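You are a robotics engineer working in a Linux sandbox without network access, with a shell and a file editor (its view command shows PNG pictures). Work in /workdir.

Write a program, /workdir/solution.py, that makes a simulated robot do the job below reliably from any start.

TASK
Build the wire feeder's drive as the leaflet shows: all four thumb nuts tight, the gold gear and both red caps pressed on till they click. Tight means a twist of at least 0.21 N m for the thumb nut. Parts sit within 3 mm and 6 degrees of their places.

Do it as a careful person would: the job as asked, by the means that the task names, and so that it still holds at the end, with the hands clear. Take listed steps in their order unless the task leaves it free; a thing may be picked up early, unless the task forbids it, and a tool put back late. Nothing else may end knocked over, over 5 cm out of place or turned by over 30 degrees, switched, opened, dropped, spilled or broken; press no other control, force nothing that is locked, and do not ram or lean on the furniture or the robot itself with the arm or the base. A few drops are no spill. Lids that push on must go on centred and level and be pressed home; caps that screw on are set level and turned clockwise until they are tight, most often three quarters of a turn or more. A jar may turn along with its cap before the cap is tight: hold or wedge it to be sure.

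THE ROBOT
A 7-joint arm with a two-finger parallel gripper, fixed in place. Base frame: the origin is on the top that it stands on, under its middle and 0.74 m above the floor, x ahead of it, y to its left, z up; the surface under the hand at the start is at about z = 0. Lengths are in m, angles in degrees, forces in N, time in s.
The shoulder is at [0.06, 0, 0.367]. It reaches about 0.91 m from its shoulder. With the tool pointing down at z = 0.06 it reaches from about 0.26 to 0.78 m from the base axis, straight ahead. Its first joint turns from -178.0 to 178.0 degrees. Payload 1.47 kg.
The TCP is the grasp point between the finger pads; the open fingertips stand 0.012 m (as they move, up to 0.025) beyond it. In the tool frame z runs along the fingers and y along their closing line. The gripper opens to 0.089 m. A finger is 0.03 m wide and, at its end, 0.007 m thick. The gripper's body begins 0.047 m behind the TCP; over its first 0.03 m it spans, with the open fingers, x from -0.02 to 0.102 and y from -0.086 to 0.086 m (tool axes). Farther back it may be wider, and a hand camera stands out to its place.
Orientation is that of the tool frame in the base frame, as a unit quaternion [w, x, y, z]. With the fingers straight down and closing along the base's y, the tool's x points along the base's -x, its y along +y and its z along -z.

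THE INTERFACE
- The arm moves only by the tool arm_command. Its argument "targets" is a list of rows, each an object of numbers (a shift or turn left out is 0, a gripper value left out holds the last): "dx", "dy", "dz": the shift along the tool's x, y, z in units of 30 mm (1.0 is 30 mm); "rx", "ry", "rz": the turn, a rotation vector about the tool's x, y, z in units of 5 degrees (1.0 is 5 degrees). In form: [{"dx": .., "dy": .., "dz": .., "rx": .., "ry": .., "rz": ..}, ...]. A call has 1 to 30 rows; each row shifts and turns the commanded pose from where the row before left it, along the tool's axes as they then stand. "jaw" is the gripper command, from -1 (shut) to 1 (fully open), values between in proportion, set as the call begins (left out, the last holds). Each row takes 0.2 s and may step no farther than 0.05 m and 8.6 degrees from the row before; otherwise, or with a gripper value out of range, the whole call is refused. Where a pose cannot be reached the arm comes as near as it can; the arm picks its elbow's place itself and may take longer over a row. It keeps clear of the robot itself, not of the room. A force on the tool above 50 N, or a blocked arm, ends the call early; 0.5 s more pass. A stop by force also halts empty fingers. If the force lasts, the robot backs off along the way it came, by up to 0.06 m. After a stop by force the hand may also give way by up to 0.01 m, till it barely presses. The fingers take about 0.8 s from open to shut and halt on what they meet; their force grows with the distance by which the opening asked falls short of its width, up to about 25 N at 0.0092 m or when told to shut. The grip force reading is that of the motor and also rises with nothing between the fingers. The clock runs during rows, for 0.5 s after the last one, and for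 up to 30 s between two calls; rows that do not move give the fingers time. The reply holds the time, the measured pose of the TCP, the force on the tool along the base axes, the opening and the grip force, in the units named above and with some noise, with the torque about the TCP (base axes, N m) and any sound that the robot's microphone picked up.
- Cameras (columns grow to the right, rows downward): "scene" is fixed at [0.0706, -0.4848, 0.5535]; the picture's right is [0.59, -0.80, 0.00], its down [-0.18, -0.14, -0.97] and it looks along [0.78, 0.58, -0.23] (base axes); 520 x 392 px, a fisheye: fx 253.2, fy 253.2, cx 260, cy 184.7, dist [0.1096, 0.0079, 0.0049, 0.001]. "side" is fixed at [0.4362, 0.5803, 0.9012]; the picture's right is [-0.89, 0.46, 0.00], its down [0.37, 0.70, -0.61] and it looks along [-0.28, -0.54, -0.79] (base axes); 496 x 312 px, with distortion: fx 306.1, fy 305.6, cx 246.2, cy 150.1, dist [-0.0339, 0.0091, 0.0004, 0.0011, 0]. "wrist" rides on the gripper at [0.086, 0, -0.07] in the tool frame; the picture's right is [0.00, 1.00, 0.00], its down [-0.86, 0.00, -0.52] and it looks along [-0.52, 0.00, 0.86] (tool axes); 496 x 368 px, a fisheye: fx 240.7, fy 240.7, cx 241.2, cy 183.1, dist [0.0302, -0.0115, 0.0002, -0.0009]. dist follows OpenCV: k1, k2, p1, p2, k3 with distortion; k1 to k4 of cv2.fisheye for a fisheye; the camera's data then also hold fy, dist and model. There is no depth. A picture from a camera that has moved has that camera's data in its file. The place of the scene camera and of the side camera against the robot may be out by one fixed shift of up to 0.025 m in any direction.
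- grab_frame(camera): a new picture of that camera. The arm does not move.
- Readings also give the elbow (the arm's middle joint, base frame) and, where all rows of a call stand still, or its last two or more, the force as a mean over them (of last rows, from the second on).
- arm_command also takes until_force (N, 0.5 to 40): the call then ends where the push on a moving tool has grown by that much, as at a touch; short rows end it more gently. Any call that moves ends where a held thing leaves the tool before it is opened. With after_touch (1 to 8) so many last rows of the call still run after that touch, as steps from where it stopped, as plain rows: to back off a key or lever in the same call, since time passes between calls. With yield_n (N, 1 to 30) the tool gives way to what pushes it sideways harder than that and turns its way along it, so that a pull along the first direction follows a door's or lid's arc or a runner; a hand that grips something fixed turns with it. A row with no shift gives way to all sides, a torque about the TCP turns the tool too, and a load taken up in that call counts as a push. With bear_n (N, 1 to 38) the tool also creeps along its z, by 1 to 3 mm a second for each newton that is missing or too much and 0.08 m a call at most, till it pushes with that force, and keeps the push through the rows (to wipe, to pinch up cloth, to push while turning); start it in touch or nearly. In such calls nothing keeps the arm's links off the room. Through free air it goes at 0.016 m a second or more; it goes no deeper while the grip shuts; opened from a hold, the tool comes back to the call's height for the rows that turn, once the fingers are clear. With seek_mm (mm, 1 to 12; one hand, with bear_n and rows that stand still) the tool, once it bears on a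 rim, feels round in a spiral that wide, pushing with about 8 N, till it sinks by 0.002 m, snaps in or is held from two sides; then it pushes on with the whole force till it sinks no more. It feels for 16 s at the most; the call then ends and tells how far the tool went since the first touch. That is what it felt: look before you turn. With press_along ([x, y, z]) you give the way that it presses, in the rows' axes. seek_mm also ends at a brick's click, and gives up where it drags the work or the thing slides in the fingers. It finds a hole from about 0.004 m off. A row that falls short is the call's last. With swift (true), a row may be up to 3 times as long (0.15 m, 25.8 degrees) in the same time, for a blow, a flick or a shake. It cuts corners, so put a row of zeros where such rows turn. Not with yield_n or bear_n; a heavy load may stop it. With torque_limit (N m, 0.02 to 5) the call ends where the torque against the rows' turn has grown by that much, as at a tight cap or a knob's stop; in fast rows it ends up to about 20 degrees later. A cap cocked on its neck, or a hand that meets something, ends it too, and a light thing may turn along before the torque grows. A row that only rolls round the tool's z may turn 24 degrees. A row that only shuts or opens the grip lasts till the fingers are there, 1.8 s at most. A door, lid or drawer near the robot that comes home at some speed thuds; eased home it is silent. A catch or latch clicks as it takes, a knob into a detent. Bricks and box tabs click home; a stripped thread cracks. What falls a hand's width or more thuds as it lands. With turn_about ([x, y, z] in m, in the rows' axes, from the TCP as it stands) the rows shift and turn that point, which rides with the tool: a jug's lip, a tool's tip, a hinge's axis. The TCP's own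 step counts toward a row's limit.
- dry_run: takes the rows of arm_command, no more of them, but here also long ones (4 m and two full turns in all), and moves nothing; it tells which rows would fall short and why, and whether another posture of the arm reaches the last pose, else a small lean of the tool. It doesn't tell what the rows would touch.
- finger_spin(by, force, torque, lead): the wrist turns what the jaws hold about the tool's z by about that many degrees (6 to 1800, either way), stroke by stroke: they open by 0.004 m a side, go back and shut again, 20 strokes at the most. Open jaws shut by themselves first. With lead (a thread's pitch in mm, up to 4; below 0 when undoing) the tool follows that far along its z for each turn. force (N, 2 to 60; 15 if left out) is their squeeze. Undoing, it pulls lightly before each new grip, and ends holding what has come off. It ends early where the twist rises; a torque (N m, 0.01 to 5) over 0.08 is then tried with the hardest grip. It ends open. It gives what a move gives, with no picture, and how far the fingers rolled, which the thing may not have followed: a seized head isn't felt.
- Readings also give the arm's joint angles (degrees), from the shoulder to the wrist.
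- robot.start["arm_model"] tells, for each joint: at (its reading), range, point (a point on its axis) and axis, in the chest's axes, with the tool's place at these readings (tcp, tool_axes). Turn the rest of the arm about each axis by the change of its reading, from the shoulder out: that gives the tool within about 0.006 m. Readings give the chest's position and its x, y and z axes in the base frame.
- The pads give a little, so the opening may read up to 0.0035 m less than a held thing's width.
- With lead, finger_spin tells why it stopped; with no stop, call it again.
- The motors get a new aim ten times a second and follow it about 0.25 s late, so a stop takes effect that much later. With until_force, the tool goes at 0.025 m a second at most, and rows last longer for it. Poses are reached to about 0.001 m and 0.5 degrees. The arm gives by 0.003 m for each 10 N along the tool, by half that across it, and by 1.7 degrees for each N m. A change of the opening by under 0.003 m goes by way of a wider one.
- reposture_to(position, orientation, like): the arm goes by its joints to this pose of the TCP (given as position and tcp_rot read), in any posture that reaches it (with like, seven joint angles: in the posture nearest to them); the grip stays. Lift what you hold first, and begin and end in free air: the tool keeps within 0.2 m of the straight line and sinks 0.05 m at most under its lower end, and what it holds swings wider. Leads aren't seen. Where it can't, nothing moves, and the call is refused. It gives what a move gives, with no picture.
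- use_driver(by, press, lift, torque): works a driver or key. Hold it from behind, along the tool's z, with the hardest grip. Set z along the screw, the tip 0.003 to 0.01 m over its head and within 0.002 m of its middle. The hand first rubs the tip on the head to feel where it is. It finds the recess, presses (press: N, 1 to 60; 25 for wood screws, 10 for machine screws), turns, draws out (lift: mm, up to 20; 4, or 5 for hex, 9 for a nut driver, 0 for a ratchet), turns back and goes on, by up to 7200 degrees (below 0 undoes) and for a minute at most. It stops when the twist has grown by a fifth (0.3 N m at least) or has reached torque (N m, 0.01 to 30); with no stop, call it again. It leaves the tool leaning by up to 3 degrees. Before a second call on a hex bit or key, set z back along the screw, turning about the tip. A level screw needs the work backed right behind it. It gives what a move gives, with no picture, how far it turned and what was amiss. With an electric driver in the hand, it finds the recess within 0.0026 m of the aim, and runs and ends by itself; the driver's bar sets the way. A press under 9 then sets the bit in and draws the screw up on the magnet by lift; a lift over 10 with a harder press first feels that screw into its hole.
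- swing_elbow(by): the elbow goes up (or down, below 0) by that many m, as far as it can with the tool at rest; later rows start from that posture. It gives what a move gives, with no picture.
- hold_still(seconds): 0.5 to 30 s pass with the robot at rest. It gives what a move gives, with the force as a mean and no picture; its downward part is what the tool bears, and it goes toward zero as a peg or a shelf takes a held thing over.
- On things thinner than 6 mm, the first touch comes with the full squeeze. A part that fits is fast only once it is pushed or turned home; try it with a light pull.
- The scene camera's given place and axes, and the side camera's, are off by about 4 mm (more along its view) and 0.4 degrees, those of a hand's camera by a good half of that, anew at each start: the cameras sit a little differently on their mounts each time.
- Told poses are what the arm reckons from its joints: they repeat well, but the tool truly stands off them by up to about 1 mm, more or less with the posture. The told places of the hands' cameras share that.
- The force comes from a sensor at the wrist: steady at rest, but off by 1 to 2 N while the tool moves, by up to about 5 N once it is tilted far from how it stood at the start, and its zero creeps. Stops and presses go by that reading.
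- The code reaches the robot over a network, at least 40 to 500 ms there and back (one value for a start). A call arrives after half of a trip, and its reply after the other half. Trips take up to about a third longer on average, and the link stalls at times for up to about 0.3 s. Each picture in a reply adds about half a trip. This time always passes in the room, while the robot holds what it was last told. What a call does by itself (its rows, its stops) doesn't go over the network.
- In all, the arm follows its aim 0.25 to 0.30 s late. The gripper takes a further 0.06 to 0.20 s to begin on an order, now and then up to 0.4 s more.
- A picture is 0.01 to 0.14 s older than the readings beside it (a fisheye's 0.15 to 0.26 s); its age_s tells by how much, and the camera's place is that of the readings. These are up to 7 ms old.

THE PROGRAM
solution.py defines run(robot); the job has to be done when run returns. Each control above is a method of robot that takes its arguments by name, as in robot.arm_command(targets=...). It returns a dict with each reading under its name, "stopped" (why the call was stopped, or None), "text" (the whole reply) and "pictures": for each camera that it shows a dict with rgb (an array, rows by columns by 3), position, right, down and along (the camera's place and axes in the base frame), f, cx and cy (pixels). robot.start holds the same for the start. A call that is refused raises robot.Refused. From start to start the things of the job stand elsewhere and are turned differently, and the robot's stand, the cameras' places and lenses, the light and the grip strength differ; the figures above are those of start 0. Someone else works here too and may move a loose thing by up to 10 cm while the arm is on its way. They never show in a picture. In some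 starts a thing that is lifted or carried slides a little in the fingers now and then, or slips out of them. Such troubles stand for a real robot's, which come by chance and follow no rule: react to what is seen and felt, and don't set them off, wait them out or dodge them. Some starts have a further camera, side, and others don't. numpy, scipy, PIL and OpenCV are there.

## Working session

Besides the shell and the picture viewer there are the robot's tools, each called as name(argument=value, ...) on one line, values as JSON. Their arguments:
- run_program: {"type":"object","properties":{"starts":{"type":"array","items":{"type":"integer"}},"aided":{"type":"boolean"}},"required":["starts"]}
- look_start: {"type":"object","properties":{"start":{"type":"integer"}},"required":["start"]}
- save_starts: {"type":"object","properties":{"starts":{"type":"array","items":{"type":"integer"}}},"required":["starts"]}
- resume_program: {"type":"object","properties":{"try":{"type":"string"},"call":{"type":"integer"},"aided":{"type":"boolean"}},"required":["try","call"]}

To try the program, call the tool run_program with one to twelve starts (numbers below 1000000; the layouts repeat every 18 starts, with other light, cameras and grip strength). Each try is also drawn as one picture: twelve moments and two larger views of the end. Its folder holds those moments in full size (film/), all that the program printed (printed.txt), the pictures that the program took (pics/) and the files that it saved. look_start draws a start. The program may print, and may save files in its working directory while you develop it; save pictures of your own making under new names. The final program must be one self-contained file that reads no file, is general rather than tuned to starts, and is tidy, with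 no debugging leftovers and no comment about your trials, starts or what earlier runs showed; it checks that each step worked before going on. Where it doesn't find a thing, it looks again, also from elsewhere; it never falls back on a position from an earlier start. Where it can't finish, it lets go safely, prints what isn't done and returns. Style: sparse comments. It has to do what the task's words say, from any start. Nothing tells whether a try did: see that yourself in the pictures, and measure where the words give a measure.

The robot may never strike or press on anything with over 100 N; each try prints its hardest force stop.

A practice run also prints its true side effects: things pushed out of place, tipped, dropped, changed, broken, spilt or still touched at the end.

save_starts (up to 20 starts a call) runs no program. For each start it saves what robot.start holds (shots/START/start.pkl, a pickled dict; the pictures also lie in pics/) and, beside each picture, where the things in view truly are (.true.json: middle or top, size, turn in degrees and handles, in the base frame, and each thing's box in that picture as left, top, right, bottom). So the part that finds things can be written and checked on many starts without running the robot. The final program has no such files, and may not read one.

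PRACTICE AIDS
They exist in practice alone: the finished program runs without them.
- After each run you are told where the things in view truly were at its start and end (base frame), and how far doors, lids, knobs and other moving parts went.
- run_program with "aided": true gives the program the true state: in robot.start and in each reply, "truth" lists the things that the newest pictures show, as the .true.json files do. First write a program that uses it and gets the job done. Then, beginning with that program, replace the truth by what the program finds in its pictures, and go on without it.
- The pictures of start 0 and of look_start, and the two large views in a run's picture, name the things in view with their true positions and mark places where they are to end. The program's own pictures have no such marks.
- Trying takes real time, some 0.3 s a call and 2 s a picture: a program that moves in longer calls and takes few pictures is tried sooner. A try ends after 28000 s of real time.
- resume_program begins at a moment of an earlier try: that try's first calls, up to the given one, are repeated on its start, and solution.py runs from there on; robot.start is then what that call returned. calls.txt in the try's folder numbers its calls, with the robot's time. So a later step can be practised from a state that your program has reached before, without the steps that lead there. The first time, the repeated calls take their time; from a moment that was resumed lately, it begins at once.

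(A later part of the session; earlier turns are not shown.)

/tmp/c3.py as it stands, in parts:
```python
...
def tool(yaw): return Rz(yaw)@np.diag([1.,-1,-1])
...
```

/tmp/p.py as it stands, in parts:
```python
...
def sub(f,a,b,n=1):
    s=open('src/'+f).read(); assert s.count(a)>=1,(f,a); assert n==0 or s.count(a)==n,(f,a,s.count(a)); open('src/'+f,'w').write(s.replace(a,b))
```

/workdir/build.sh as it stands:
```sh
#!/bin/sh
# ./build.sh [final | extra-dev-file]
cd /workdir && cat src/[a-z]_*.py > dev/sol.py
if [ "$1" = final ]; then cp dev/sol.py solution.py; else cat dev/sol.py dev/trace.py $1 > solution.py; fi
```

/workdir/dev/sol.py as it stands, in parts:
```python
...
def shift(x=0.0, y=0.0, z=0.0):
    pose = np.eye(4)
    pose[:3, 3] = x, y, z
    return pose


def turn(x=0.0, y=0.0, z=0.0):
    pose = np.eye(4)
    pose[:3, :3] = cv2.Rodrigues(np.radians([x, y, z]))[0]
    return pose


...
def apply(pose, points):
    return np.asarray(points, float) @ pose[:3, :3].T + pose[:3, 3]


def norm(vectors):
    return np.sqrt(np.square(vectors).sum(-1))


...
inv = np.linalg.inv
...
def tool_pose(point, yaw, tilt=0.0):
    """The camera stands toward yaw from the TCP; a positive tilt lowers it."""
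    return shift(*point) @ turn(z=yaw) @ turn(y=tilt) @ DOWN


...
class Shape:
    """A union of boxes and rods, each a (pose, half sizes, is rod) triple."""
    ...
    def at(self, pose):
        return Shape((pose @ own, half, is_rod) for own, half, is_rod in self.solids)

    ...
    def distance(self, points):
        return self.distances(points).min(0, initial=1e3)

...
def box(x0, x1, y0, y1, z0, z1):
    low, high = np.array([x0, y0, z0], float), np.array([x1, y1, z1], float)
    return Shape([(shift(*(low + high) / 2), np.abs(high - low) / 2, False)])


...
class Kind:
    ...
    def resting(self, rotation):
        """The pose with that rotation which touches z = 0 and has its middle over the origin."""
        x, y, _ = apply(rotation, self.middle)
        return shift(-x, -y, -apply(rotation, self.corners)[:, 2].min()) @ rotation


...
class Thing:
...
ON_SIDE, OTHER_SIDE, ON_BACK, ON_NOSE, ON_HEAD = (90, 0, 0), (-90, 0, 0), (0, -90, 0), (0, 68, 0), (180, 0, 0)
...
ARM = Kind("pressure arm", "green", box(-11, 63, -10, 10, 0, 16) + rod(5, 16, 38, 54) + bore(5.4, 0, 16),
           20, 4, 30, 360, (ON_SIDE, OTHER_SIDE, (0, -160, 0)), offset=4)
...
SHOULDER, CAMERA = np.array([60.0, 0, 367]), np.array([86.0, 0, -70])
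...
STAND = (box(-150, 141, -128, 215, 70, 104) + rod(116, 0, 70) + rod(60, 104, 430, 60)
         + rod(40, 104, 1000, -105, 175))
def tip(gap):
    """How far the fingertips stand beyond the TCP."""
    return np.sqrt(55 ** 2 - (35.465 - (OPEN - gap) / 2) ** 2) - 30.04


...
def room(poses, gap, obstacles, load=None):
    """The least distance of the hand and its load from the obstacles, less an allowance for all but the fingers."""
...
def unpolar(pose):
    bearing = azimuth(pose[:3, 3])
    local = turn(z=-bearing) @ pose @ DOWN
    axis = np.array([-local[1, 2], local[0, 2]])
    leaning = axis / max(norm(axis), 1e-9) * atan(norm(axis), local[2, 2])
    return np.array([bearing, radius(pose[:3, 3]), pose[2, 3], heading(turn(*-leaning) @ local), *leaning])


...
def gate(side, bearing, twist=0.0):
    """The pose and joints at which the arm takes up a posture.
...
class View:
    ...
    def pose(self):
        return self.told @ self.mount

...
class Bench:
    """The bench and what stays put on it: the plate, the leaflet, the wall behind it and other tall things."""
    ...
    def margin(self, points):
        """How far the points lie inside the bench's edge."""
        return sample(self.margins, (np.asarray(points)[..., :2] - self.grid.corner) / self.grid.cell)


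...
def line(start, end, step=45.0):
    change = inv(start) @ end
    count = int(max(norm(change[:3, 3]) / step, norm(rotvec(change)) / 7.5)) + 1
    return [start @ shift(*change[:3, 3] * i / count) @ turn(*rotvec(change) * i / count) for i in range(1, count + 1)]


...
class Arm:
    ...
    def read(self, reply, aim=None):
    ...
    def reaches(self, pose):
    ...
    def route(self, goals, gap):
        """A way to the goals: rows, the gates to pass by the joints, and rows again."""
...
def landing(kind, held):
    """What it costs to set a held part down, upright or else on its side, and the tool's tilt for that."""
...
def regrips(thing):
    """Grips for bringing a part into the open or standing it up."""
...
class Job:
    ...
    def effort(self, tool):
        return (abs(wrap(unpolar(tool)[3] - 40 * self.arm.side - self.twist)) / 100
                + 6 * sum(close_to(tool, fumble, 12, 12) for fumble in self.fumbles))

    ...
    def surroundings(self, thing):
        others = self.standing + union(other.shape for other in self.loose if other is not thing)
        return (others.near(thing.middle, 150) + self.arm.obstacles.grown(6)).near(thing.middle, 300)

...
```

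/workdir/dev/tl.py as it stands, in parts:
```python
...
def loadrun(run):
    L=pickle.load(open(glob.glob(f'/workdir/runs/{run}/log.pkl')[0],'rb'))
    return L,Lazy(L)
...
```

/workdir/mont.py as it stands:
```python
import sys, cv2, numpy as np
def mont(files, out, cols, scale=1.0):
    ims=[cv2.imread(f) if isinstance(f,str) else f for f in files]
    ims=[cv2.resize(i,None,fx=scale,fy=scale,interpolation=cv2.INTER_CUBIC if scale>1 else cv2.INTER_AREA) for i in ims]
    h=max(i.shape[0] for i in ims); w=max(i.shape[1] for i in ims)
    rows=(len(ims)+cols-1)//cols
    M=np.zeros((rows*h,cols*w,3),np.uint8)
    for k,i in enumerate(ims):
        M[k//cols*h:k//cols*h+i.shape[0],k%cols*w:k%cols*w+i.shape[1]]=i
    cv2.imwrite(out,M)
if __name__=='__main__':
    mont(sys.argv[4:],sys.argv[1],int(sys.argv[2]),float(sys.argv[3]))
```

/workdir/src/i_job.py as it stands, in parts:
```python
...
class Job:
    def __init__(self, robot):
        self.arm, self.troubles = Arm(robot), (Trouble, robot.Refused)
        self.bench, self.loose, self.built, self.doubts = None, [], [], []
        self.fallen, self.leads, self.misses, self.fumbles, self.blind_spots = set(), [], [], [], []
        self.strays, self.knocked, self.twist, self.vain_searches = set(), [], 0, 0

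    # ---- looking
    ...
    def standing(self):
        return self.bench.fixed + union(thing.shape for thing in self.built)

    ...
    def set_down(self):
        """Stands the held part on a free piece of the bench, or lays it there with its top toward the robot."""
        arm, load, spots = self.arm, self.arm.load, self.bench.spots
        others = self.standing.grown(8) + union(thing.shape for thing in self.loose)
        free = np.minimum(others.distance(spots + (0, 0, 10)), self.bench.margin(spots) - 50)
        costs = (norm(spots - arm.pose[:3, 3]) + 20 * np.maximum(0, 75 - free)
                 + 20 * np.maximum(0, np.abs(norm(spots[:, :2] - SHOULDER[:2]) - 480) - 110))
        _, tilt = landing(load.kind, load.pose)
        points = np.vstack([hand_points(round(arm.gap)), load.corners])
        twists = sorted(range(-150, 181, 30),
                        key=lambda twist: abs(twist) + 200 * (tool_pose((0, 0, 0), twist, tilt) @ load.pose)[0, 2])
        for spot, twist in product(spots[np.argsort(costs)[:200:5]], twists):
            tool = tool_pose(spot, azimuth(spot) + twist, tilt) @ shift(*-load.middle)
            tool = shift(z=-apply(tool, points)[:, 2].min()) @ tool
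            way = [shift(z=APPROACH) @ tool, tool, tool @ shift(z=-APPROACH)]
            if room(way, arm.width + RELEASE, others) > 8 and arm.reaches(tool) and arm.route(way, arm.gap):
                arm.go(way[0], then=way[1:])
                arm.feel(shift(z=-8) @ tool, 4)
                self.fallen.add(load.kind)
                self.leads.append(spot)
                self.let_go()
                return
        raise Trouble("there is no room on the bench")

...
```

View /tmp/m.png

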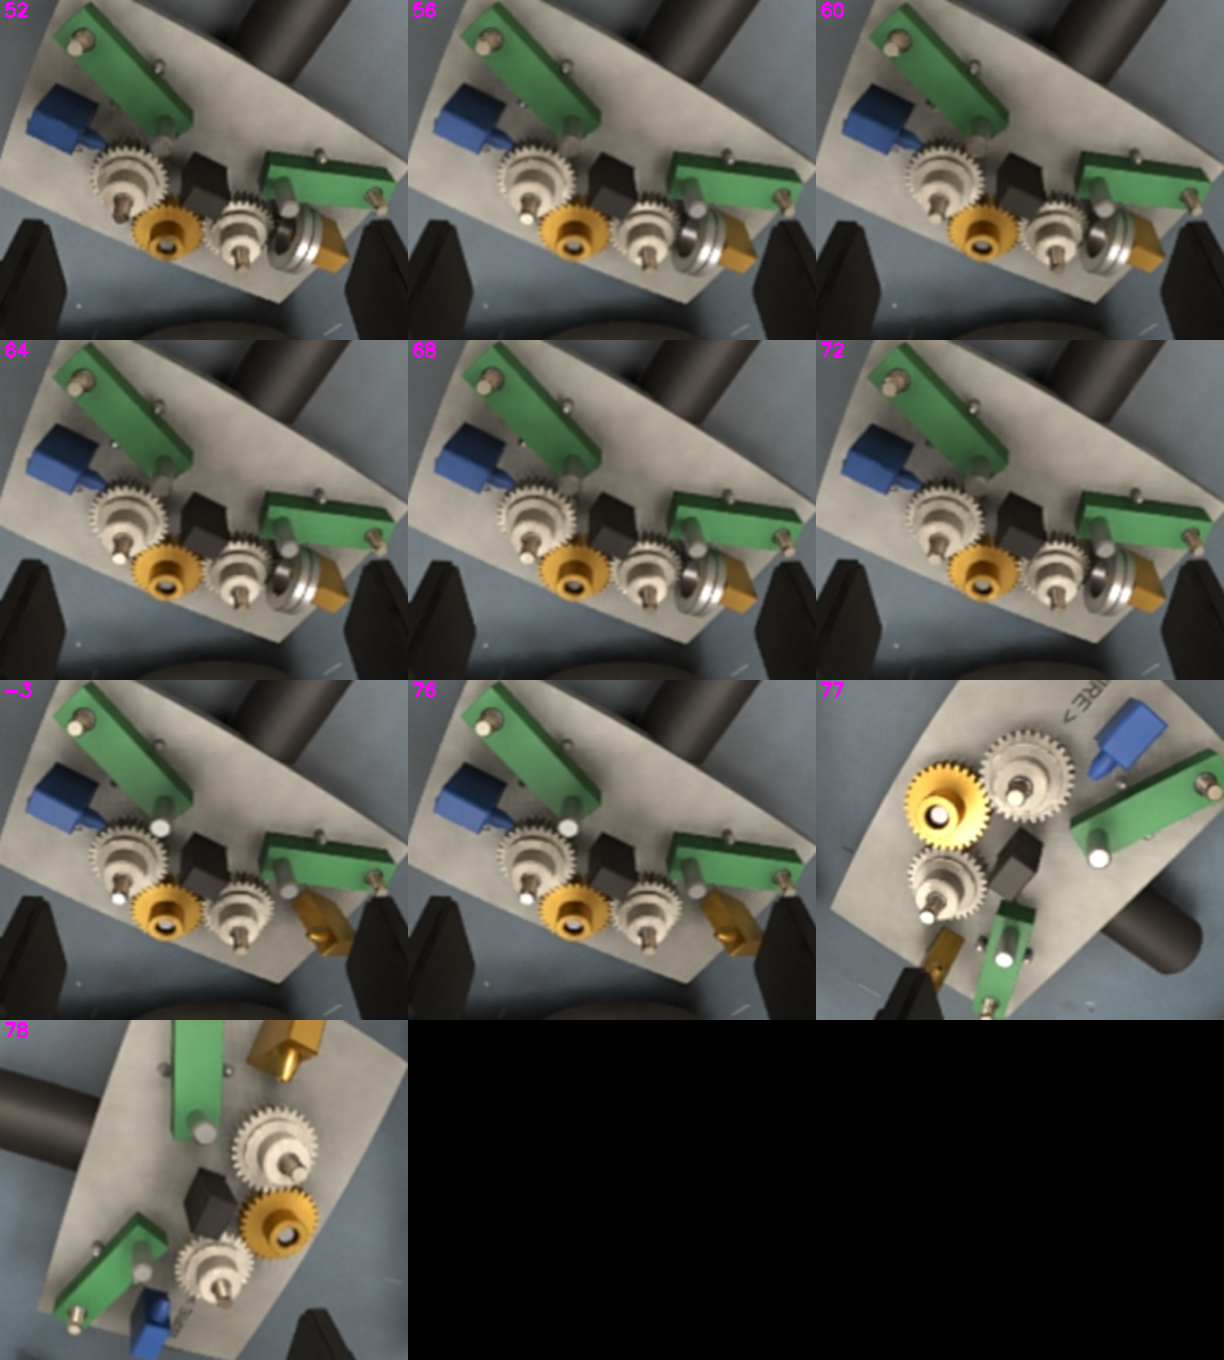

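```bash
cd /workdir && ./build.sh dev/onplate.py && grep -E " grip " runs/041_start180/out.txt | cut -c1-170 | tail -12; cat > dev/a1.py <<'E'
exec(open('/workdir/dev/tl.py').read())
for rest in (ON_SIDE,OTHER_SIDE):
    t=Thing(ARM,shift(500,0,0)@ARM.resting(turn(*rest)))
    print(rest,'z axis',t.pose[:3,2].round(1),'x',t.pose[:3,0].round(1))
    for g in sorted(regrips(t))[:14]:
        c,l=landing(ARM,g.held); up=(tool_pose((0,0,0),0,l)@g.held)[2,2]
        print(' %.1f w%.0f'%(g.cost,g.width),unpolar(g.tool).round()[2:],'land %.1f tilt %d up %.2f'%(c,l,up), apply(inv(t.pose),apply(g.tool,(0,0,tip(g.width)))).round())
E
python3 dev/a1.py
```

```text
 857.3 grip 0.1s pressure arm [460.2 280.   10. ] yaw -25 lean 90 sc 0.78+0.04 ([36.0, 498.0, 26.0, -60.0, -0.0, 0.0], 26.3, 'slanted')
 863.7 grip 0.1s pressure arm [459.9 280.1  10. ] yaw -24 lean 90 sc 0.76+0.09 ([36.0, 498.0, 26.0, -60.0, -0.0, 0.0], 26.3, 'slanted')
 883.9 grip 0.1s pressure arm [461.2 280.6  10. ] yaw -25 lean 90 sc 0.78+0.04 ([36.0, 499.0, 26.0, 120.0, 0.0, -0.0], 26.4, 'slanted')
 890.1 grip 0.1s pressure arm [461.  280.7  10. ] yaw -25 lean 90 sc 0.75+0.06 ([36.0, 499.0, 26.0, 119.0, 0.0, -0.0], 26.4, 'slanted')
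 912.3 grip 0.1s pressure arm [460.6 281.1  10. ] yaw -24 lean 90 sc 0.77+0.02 ([36.0, 499.0, 26.0, -60.0, -0.0, 0.0], 25.8, 'slanted')
 917.7 grip 0.1s pressure arm [460.2 280.8  10. ] yaw -25 lean 90 sc 0.77+0.08 ([36.0, 498.0, 26.0, -60.0, -0.0, 0.0], 25.8, 'slanted')
 936.5 grip 0.1s pressure arm [461.2 280.   10. ] yaw -25 lean 90 sc 0.78+0.04 ([36.0, 499.0, 26.0, -60.0, -0.0, 0.0], 26.3, 'slanted')
 943.4 grip 0.1s pressure arm [460.7 279.9  10. ] yaw -24 lean 90 sc 0.76+0.09 ([36.0, 498.0, 26.0, -60.0, -0.0, 0.0], 26.3, 'slanted')
 963.7 grip 0.1s pressure arm [461.2 279.9  10. ] yaw -25 lean 90 sc 0.77+0.04 ([36.0, 499.0, 26.0, 120.0, 0.0, -0.0], 26.4, 'slanted')
 970.0 grip 0.1s pressure arm [461.  279.9  10. ] yaw -25 lean 90 sc 0.76+0.06 ([36.0, 499.0, 26.0, 120.0, 0.0, -0.0], 26.4, 'slanted')
 992.2 grip 0.1s pressure arm [459.5 280.9  10. ] yaw -24 lean 90 sc 0.76+0.03 ([36.0, 498.0, 26.0, -60.0, -0.0, 0.0], 25.8, 'slanted')
 997.0 grip 0.1s pressure arm [458.7 280.8  10. ] yaw -25 lean 90 sc 0.76+0.07 ([36.0, 497.0, 26.0, -61.0, -0.0, 0.0], 25.8, 'slanted')
(90, 0, 0) z axis [ 0. -1.  0.] x [1. 0. 0.]
 14.7 w10 [29. 93. 50.  3.] land 3.0 tilt 36 up 1.00 [54.  3. 24.]
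 16.1 w10 [ 29. -87.  15.   1.] land 11.5 tilt -62 up 0.97 [54. -5. 34.]
 16.9 w10 [ 30. -87.  30.   2.] land 6.6 tilt -56 up 1.00 [54. -1. 31.]
 17.9 w10 [30. 89. 50. -6.] land 3.0 tilt 36 up 1.00 [52.  5. 26.]
 17.9 w10 [30. 97. 49. 12.] land 3.0 tilt 36 up 1.00 [56.  5. 26.]
 18.5 w10 [27. 94. 60.  4.] land 1.7 tilt 28 up 1.00 [54.  4. 27.]
 19.3 w10 [ 32. -86.  15.   9.] land 11.5 tilt -62 up 0.97 [55. -2. 35.]
 19.3 w10 [ 32. -88.  15.  -7.] land 11.5 tilt -62 up 0.97 [53. -2. 35.]
 20.8 w74 [ 24. -90.  40.   0.] land 4.6 tilt -46 up 1.00 [26.  1.  9.]
 21.4 w74 [24. 90. 50. -0.] land 3.0 tilt 36 up 1.00 [26.  3.  5.]
 21.7 w10 [28. 89. 60. -6.] land 1.7 tilt 28 up 1.00 [52.  6. 29.]
 21.7 w10 [28. 98. 59. 14.] land 1.7 tilt 28 up 1.00 [56.  6. 29.]
 21.7 w74 [23. 90. 60.  1.] land 1.7 tilt 28 up 1.00 [26.  4.  8.]
 21.7 w74 [ 24. -90.  30.   0.] land 6.6 tilt -56 up 1.00 [26. -1. 12.]
(-90, 0, 0) z axis [0. 1. 0.] x [1. 0. 0.]
 14.7 w10 [ 29. -93. -50.   3.] land 3.0 tilt 36 up 1.00 [54. -3. 24.]
 16.1 w10 [ 29.  87. -15.   1.] land 11.5 tilt -62 up 0.97 [54.  5. 34.]
 16.9 w10 [ 30.  87. -30.   2.] land 6.6 tilt -56 up 1.00 [54.  1. 31.]
 17.9 w10 [ 30. -97. -49.  12.] land 3.0 tilt 36 up 1.00 [56. -5. 26.]
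 17.9 w10 [ 30. -89. -50.  -6.] land 3.0 tilt 36 up 1.00 [52. -5. 26.]
 18.5 w10 [ 27. -94. -60.   4.] land 1.7 tilt 28 up 1.00 [54. -4. 27.]
 19.3 w10 [ 32.  88. -15.  -7.] land 11.5 tilt -62 up 0.97 [53.  2. 35.]
 19.3 w10 [ 32.  86. -15.   9.] land 11.5 tilt -62 up 0.97 [55.  2. 35.]
 20.8 w74 [ 24.  90. -40.   0.] land 4.6 tilt -46 up 1.00 [26. -1.  9.]
 21.4 w74 [ 24. -90. -50.  -0.] land 3.0 tilt 36 up 1.00 [26. -3.  5.]
 21.7 w10 [ 28. -98. -59.  14.] land 1.7 tilt 28 up 1.00 [56. -6. 29.]
 21.7 w10 [ 28. -89. -60.  -6.] land 1.7 tilt 28 up 1.00 [52. -6. 29.]
 21.7 w74 [ 23. -90. -60.   1.] land 1.7 tilt 28 up 1.00 [26. -4.  8.]
 21.7 w74 [ 24.  90. -30.   0.] land 6.6 tilt -56 up 1.00 [26.  1. 12.]
```

```bash
cd /workdir && cat > dev/a2.py <<'E'
exec(open('/workdir/dev/tl.py').read())
class R:
    Refused=KeyError
    p,j=gate(0,0); x,y,z,w=Rotation.from_matrix(p[:3,:3]).as_quat()
    start={'tcp_rot':[w,x,y,z],'position':p[:3,3]/1000,'joint angles':j,'finger_gap':.0888,'wrist_torque':[0,0,0],'gripper_force':0}
job=Job(R); arm=job.arm; arm.ground=box(-999,999,-999,999,-99,40)
for yaw in (-90,-60):
    t=Thing(ARM,shift(500,0,0)@turn(z=yaw)@ARM.resting(turn(*ON_SIDE)))
    print('z axis',t.pose[:3,2].round(1))
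    for g in sorted(regrips(t))[:14]:
        print(' %.1f+%.1f w%.0f'%(g.cost,job.effort(g.tool),g.width),unpolar(g.tool).round()[3:],'reach',arm.reaches(g.tool),'self %.1f'%room(line(g.before,g.tool,5),g.width+12,t.shape),'route',bool(arm.route([g.before,g.tool],g.width+12)))
E
python3 dev/a2.py
```

```text
z axis [-1. -0.  0.]
 14.7+0.0 w10 [  4.   3. -50.] reach True self 2.2 route True
 16.1+1.8 w10 [-176.    1.  -15.] reach True self 3.5 route True
 16.9+1.8 w10 [-176.    2.  -30.] reach True self 2.0 route True
 17.9+0.0 w10 [ -1.  -6. -50.] reach True self 2.2 route True
 17.9+0.1 w10 [  8.  13. -49.] reach True self 3.8 route True
 18.5+0.0 w10 [  4.   4. -60.] reach False self 6.0 route False
 19.3+1.7 w10 [-174.    9.  -14.] reach False self 4.6 route True
 19.3+1.8 w10 [-178.   -7.  -15.] reach True self 3.5 route True
 20.8+1.8 w74 [180.   0. -40.] reach True self 6.0 route True
 21.4+0.0 w74 [ -0.  -0. -50.] reach True self 6.0 route True
 21.7+0.0 w10 [ -1.  -6. -60.] reach False self 3.5 route False
 21.7+0.1 w10 [  9.  14. -59.] reach True self 3.5 route True
 21.7+0.0 w74 [  0.  -0. -60.] reach True self 6.0 route False
 21.7+1.8 w74 [180.   0. -30.] reach True self 6.0 route True
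z axis [-0.9 -0.5  0. ]
 14.7+0.3 w10 [ 35.  29. -41.] reach False self 2.2 route True
 16.1+1.5 w10 [-145.    9.  -12.] reach True self 3.5 route True
 16.9+1.5 w10 [-145.   17.  -25.] reach True self 2.0 route True
 17.9+0.3 w10 [ 31.  21. -46.] reach True self 2.2 route True
 17.9+0.4 w10 [ 39.  36. -35.] reach True self 3.7 route True
 18.5+0.4 w10 [ 35.  35. -49.] reach True self 6.0 route True
 19.3+1.4 w10 [-144.   15.   -8.] reach True self 4.5 route True
 19.3+1.5 w10 [-147.    2.  -17.] reach True self 3.5 route True
 20.8+1.5 w74 [-150.   20.  -35.] reach False self 6.0 route True
 21.4+0.3 w74 [ 30.  25. -43.] reach False self 6.0 route True
 21.7+0.3 w10 [ 30.  26. -54.] reach True self 3.5 route True
 21.7+0.4 w10 [ 41.  43. -43.] reach False self 3.5 route True
 21.7+0.3 w74 [ 30.  30. -52.] reach True self 6.0 route True
 21.7+1.5 w74 [-150.   15.  -26.] reach True self 6.0 route True
```

```bash
cd /workdir && cat > dev/a2.py <<'E'
exec(open('/workdir/dev/tl.py').read())
def mock(run):
    class R:
        Refused=KeyError
        p,j=gate(0,0); x,y,z,w=Rotation.from_matrix(p[:3,:3]).as_quat()
        start={'tcp_rot':[w,x,y,z],'position':p[:3,3]/1000,'joint angles':j,'finger_gap':.0888,'wrist_torque':[0,0,0],'gripper_force':0}
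    job=Job(R); arm=job.arm; L,V=loadrun(run); B=job.bench=Bench(V[:9]); B.plate=L['plate']
    arm.obstacles=STAND+B.tall; arm.ground=box(-999,999,-999,999,-99,40)+box(-115,115,-82,126,-99,45).at(B.plate)
    return job
for run,p,yaw in (('041_start180',(460.2,280),-25),('043_start1',(501,-39),-95)):
    job=mock(run); arm=job.arm
    t=min((Thing(ARM,shift(*p)@turn(z=yaw)@ARM.resting(turn(*r))) for r in (ON_SIDE,OTHER_SIDE)),key=lambda t:t.pose[:2,2]@p)
    o=job.surroundings(t)
    for g in sorted(regrips(t))[:14]:
        way=[g.tool@shift(z=-25)]+[shift(z=z)@g.before for z in (0,30,60)]
        print(' %.1f+%.1f w%.0f'%(g.cost,job.effort(g.tool),g.width),unpolar(g.tool).round()[3:],'reach',arm.reaches(g.tool),'self %.1f'%room(line(g.before,g.tool,5),g.width+12,t.shape),'free %.0f'%room([g.tool]+way,g.width+4,o),'route',bool(arm.route([g.before,g.tool],g.width+12)))
E
python3 dev/a2.py; grep -B12 -m1 "^ 883.9 grip" runs/041_start180/out.txt | cut -c1-200
```

```text
 14.7+0.3 w10 [ 34.  28. -41.] reach False self 2.2 free -13 route True
 16.1+1.5 w10 [-146.    8.  -12.] reach True self 3.5 free -10 route True
 16.9+1.5 w10 [-146.   17.  -25.] reach True self 2.0 free -11 route True
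 17.9+0.3 w10 [ 30.  20. -46.] reach False self 2.2 free -13 route True
 17.9+0.4 w10 [ 39.  36. -35.] reach True self 3.8 free -13 route True
 18.5+0.3 w10 [ 35.  34. -49.] reach False self 6.0 free -13 route True
 19.3+1.4 w10 [-144.   15.   -8.] reach True self 4.5 free -14 route True
 19.3+1.5 w10 [-147.    2.  -17.] reach True self 3.5 free -2 route True
 20.8+1.5 w74 [-150.   20.  -35.] reach False self 6.0 free -12 route True
 21.4+0.3 w74 [ 30.  25. -43.] reach False self 6.0 free -12 route True
 21.7+0.3 w10 [ 30.  26. -55.] reach True self 3.5 free -13 route True
 21.7+0.4 w10 [ 40.  42. -43.] reach True self 3.5 free -13 route True
 21.7+0.3 w74 [ 30.  30. -52.] reach False self 6.0 free -11 route True
 21.7+1.5 w74 [-150.   15.  -26.] reach True self 6.0 free -4 route True
 14.7+0.0 w10 [  4.   3. -50.] reach True self 2.2 free -11 route True
 16.1+1.8 w10 [-176.    1.  -15.] reach True self 3.5 free -5 route True
 16.9+1.8 w10 [-176.    2.  -30.] reach True self 2.0 free -13 route False
 17.9+0.0 w10 [ -1.  -6. -50.] reach True self 2.2 free -11 route True
 17.9+0.1 w10 [  8.  13. -49.] reach True self 3.7 free -11 route True
 18.5+0.0 w10 [  4.   4. -60.] reach False self 6.0 free -22 route False
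 19.3+1.7 w10 [-174.    9.  -14.] reach False self 4.6 free 5 route True
 19.3+1.8 w10 [-178.   -7.  -15.] reach True self 3.5 free -4 route True
 20.8+1.8 w74 [-180.    0.  -40.] reach True self 6.0 free -23 route False
 21.4+0.0 w74 [  0.   0. -50.] reach True self 6.0 free -10 route True
 21.7+0.0 w10 [ -1.  -6. -60.] reach False self 3.5 free -22 route False
 21.7+0.1 w10 [  9.  15. -59.] reach True self 3.5 free -19 route True
 21.7+0.0 w74 [  0.   0. -60.] reach True self 6.0 free -13 route False
 21.7+1.8 w74 [-180.    0.  -30.] reach True self 6.0 free -19 route True
 871.1 #509 arm 2 rz-0  [464.  289.8  86.6] F [-0.3, -0.5, -0.7] Tz -0.01 gap 16.0/28.0 [20, 30, 15, 122, -15, 30, 71]   
 872.2 #510 arm 2 rz1  [465.5 289.5  76.4] F [-0.2, -0.5, -0.7] Tz 0.0 gap 16.0/27.6 [21, 32, 14, 121, -15, 28, 71]   
 875.1 #511 arm 6 rz0 {'until_force': 4} [464.9 290.1  26.4] F [-0.4, -0.2, 0.8] Tz 0.0 gap 16.0/27.8 [24, 39, 10, 119, -18, 22, 73] row 6: the force on the tool changed by as much a  
 876.2 #512 arm 1 rz0 {'jaw': -0.5} [465.9 289.5  26.2] F [-0.2, -0.4, 0.3] Tz 0.0 gap 22.0/0.0 [24, 40, 10, 119, -18, 23, 73]   
 878.4 #513 arm 8 rz0  [464.8 289.4  75.9] F [-0.7, -0.5, 0.0] Tz 0.0 gap 22.0/0.0 [22, 32, 13, 122, -15, 28, 71]   
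 878.4 ===== step 6 pressure arm 0.2s [([22.0, 257.0, 75.0, -133.0], -8.2), ([22.0, 257.0, 75.0, 47.0], -10.0)]
 882.8 #514 arm 17 rz-110 {'jaw': 1.0} [468.7 286.4 189.6] F [-0.8, -0.9, -0.4] Tz -0.01 gap 88.8/0.0 [-2, 20, 38, 121, -18, 43, -37]   
 883.9 #516 pic 88
 883.9 found 1.6s 
         pressure arm [461.2 280.6  10. ] yaw -25 lean 90 sc 0.78+0.04 
         thumb nut [335.9 352.6   8.5] yaw -0 lean 0 sc 0.80+0.07 
         pressure roll [387.6  99.    6. ] yaw 0 lean 0 sc 0.78+0.04
 883.9 grip 0.1s pressure arm [461.2 280.6  10. ] yaw -25 lean 90 sc 0.78+0.04 ([36.0, 499.0, 26.0, 120.0, 0.0, -0.0], 26.4, 'slanted')
```

```bash
cd /workdir && cat src/e_scene.py | sed -n '1,200p' | grep -n -E "fixed|spots|def " ; cat >> dev/a2.py <<'E'
    g=sorted(regrips(t))[0]
    for s in o.solids:
        r=room([g.tool,g.before],14,Shape([s]))
        if r<3: print('   solid',s[0][:3,3].round(),s[1].round(),s[2],round(r))
E
python3 dev/a2.py | grep solid
```

```text
5:def bench_tint(views):
14:def against_bench(view, tint, mask):
24:def unlike_bench(difference):
30:def best_match(grid, layer, patches):
47:    def __init__(self, views):
59:        self.spots = grid.points[::4, ::4][grid.cell * cv2.distanceTransform(bare * top, cv2.DIST_L2, 3)[::4, ::4] > 35]
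78:        covered, _ = grid.blend(views, unlike, [view.unblocked(self.fixed.grown(12)) for view in views])
86:    def housing(self):
90:    def fixed(self):
93:    def margin(self, points):
   solid [547. -27. 136.] [212.   1. 154.] False -5
   solid [547. -27. 136.] [218.   7. 160.] False -11
   solid [644. -22.  55.] [218. 116.  61.] False 0
   solid [296. -62.  40.] [105.  67.   6.] False -11
   solid [296. -62.  17.] [92. 55. 17.] False -1
   solid [388. -34.  54.] [5. 5. 8.] True -6
   solid [388. -34.  69.] [4. 4. 7.] True -8
   solid [363. -60.  52.] [3. 3. 6.] True 2
```

```bash
cd /workdir && python3 - <<'E'
exec(open('/tmp/p.py').read())
J='i_job.py'
sub(J,'''        free = np.minimum(others.distance(spots + (0, 0, 10)), self.bench.margin(spots) - 50)
        costs = (norm(spots - arm.pose[:3, 3]) + 20 * np.maximum(0, 75 - free)
                 + 20 * np.maximum(0, np.abs(norm(spots[:, :2] - SHOULDER[:2]) - 480) - 110))
''','''        free = np.minimum.reduce([others.distance(spots + (0, 0, 10)), self.bench.margin(spots) - 50,
                                  self.standing.distance(0.8 * spots + 0.2 * SHOULDER) - 8])
        costs = (norm(spots - arm.pose[:3, 3]) + 20 * np.maximum(0, 75 - free)
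                 + 20 * np.maximum(0, np.abs(norm(spots[:, :2] - SHOULDER[:2]) - 480) - 110)
                 + sum(150 * (norm(spots - used) < 60) for used in self.used_spots))
''')
sub(J,'abs(twist) + 200 *','abs(twist) + 400 *')
sub(J,'''                self.leads.append(spot)
''','''                self.leads.append(spot)
                self.used_spots = self.used_spots[-3:] + [spot]
''')
sub(J,'''        self.strays, self.knocked, self.twist, self.vain_searches = set(), [], 0, 0
''','''        self.strays, self.knocked, self.used_spots, self.twist, self.vain_searches = set(), [], [], 0, 0
''')
E
./build.sh dev/onplate.py
```

```text
(no output)
```

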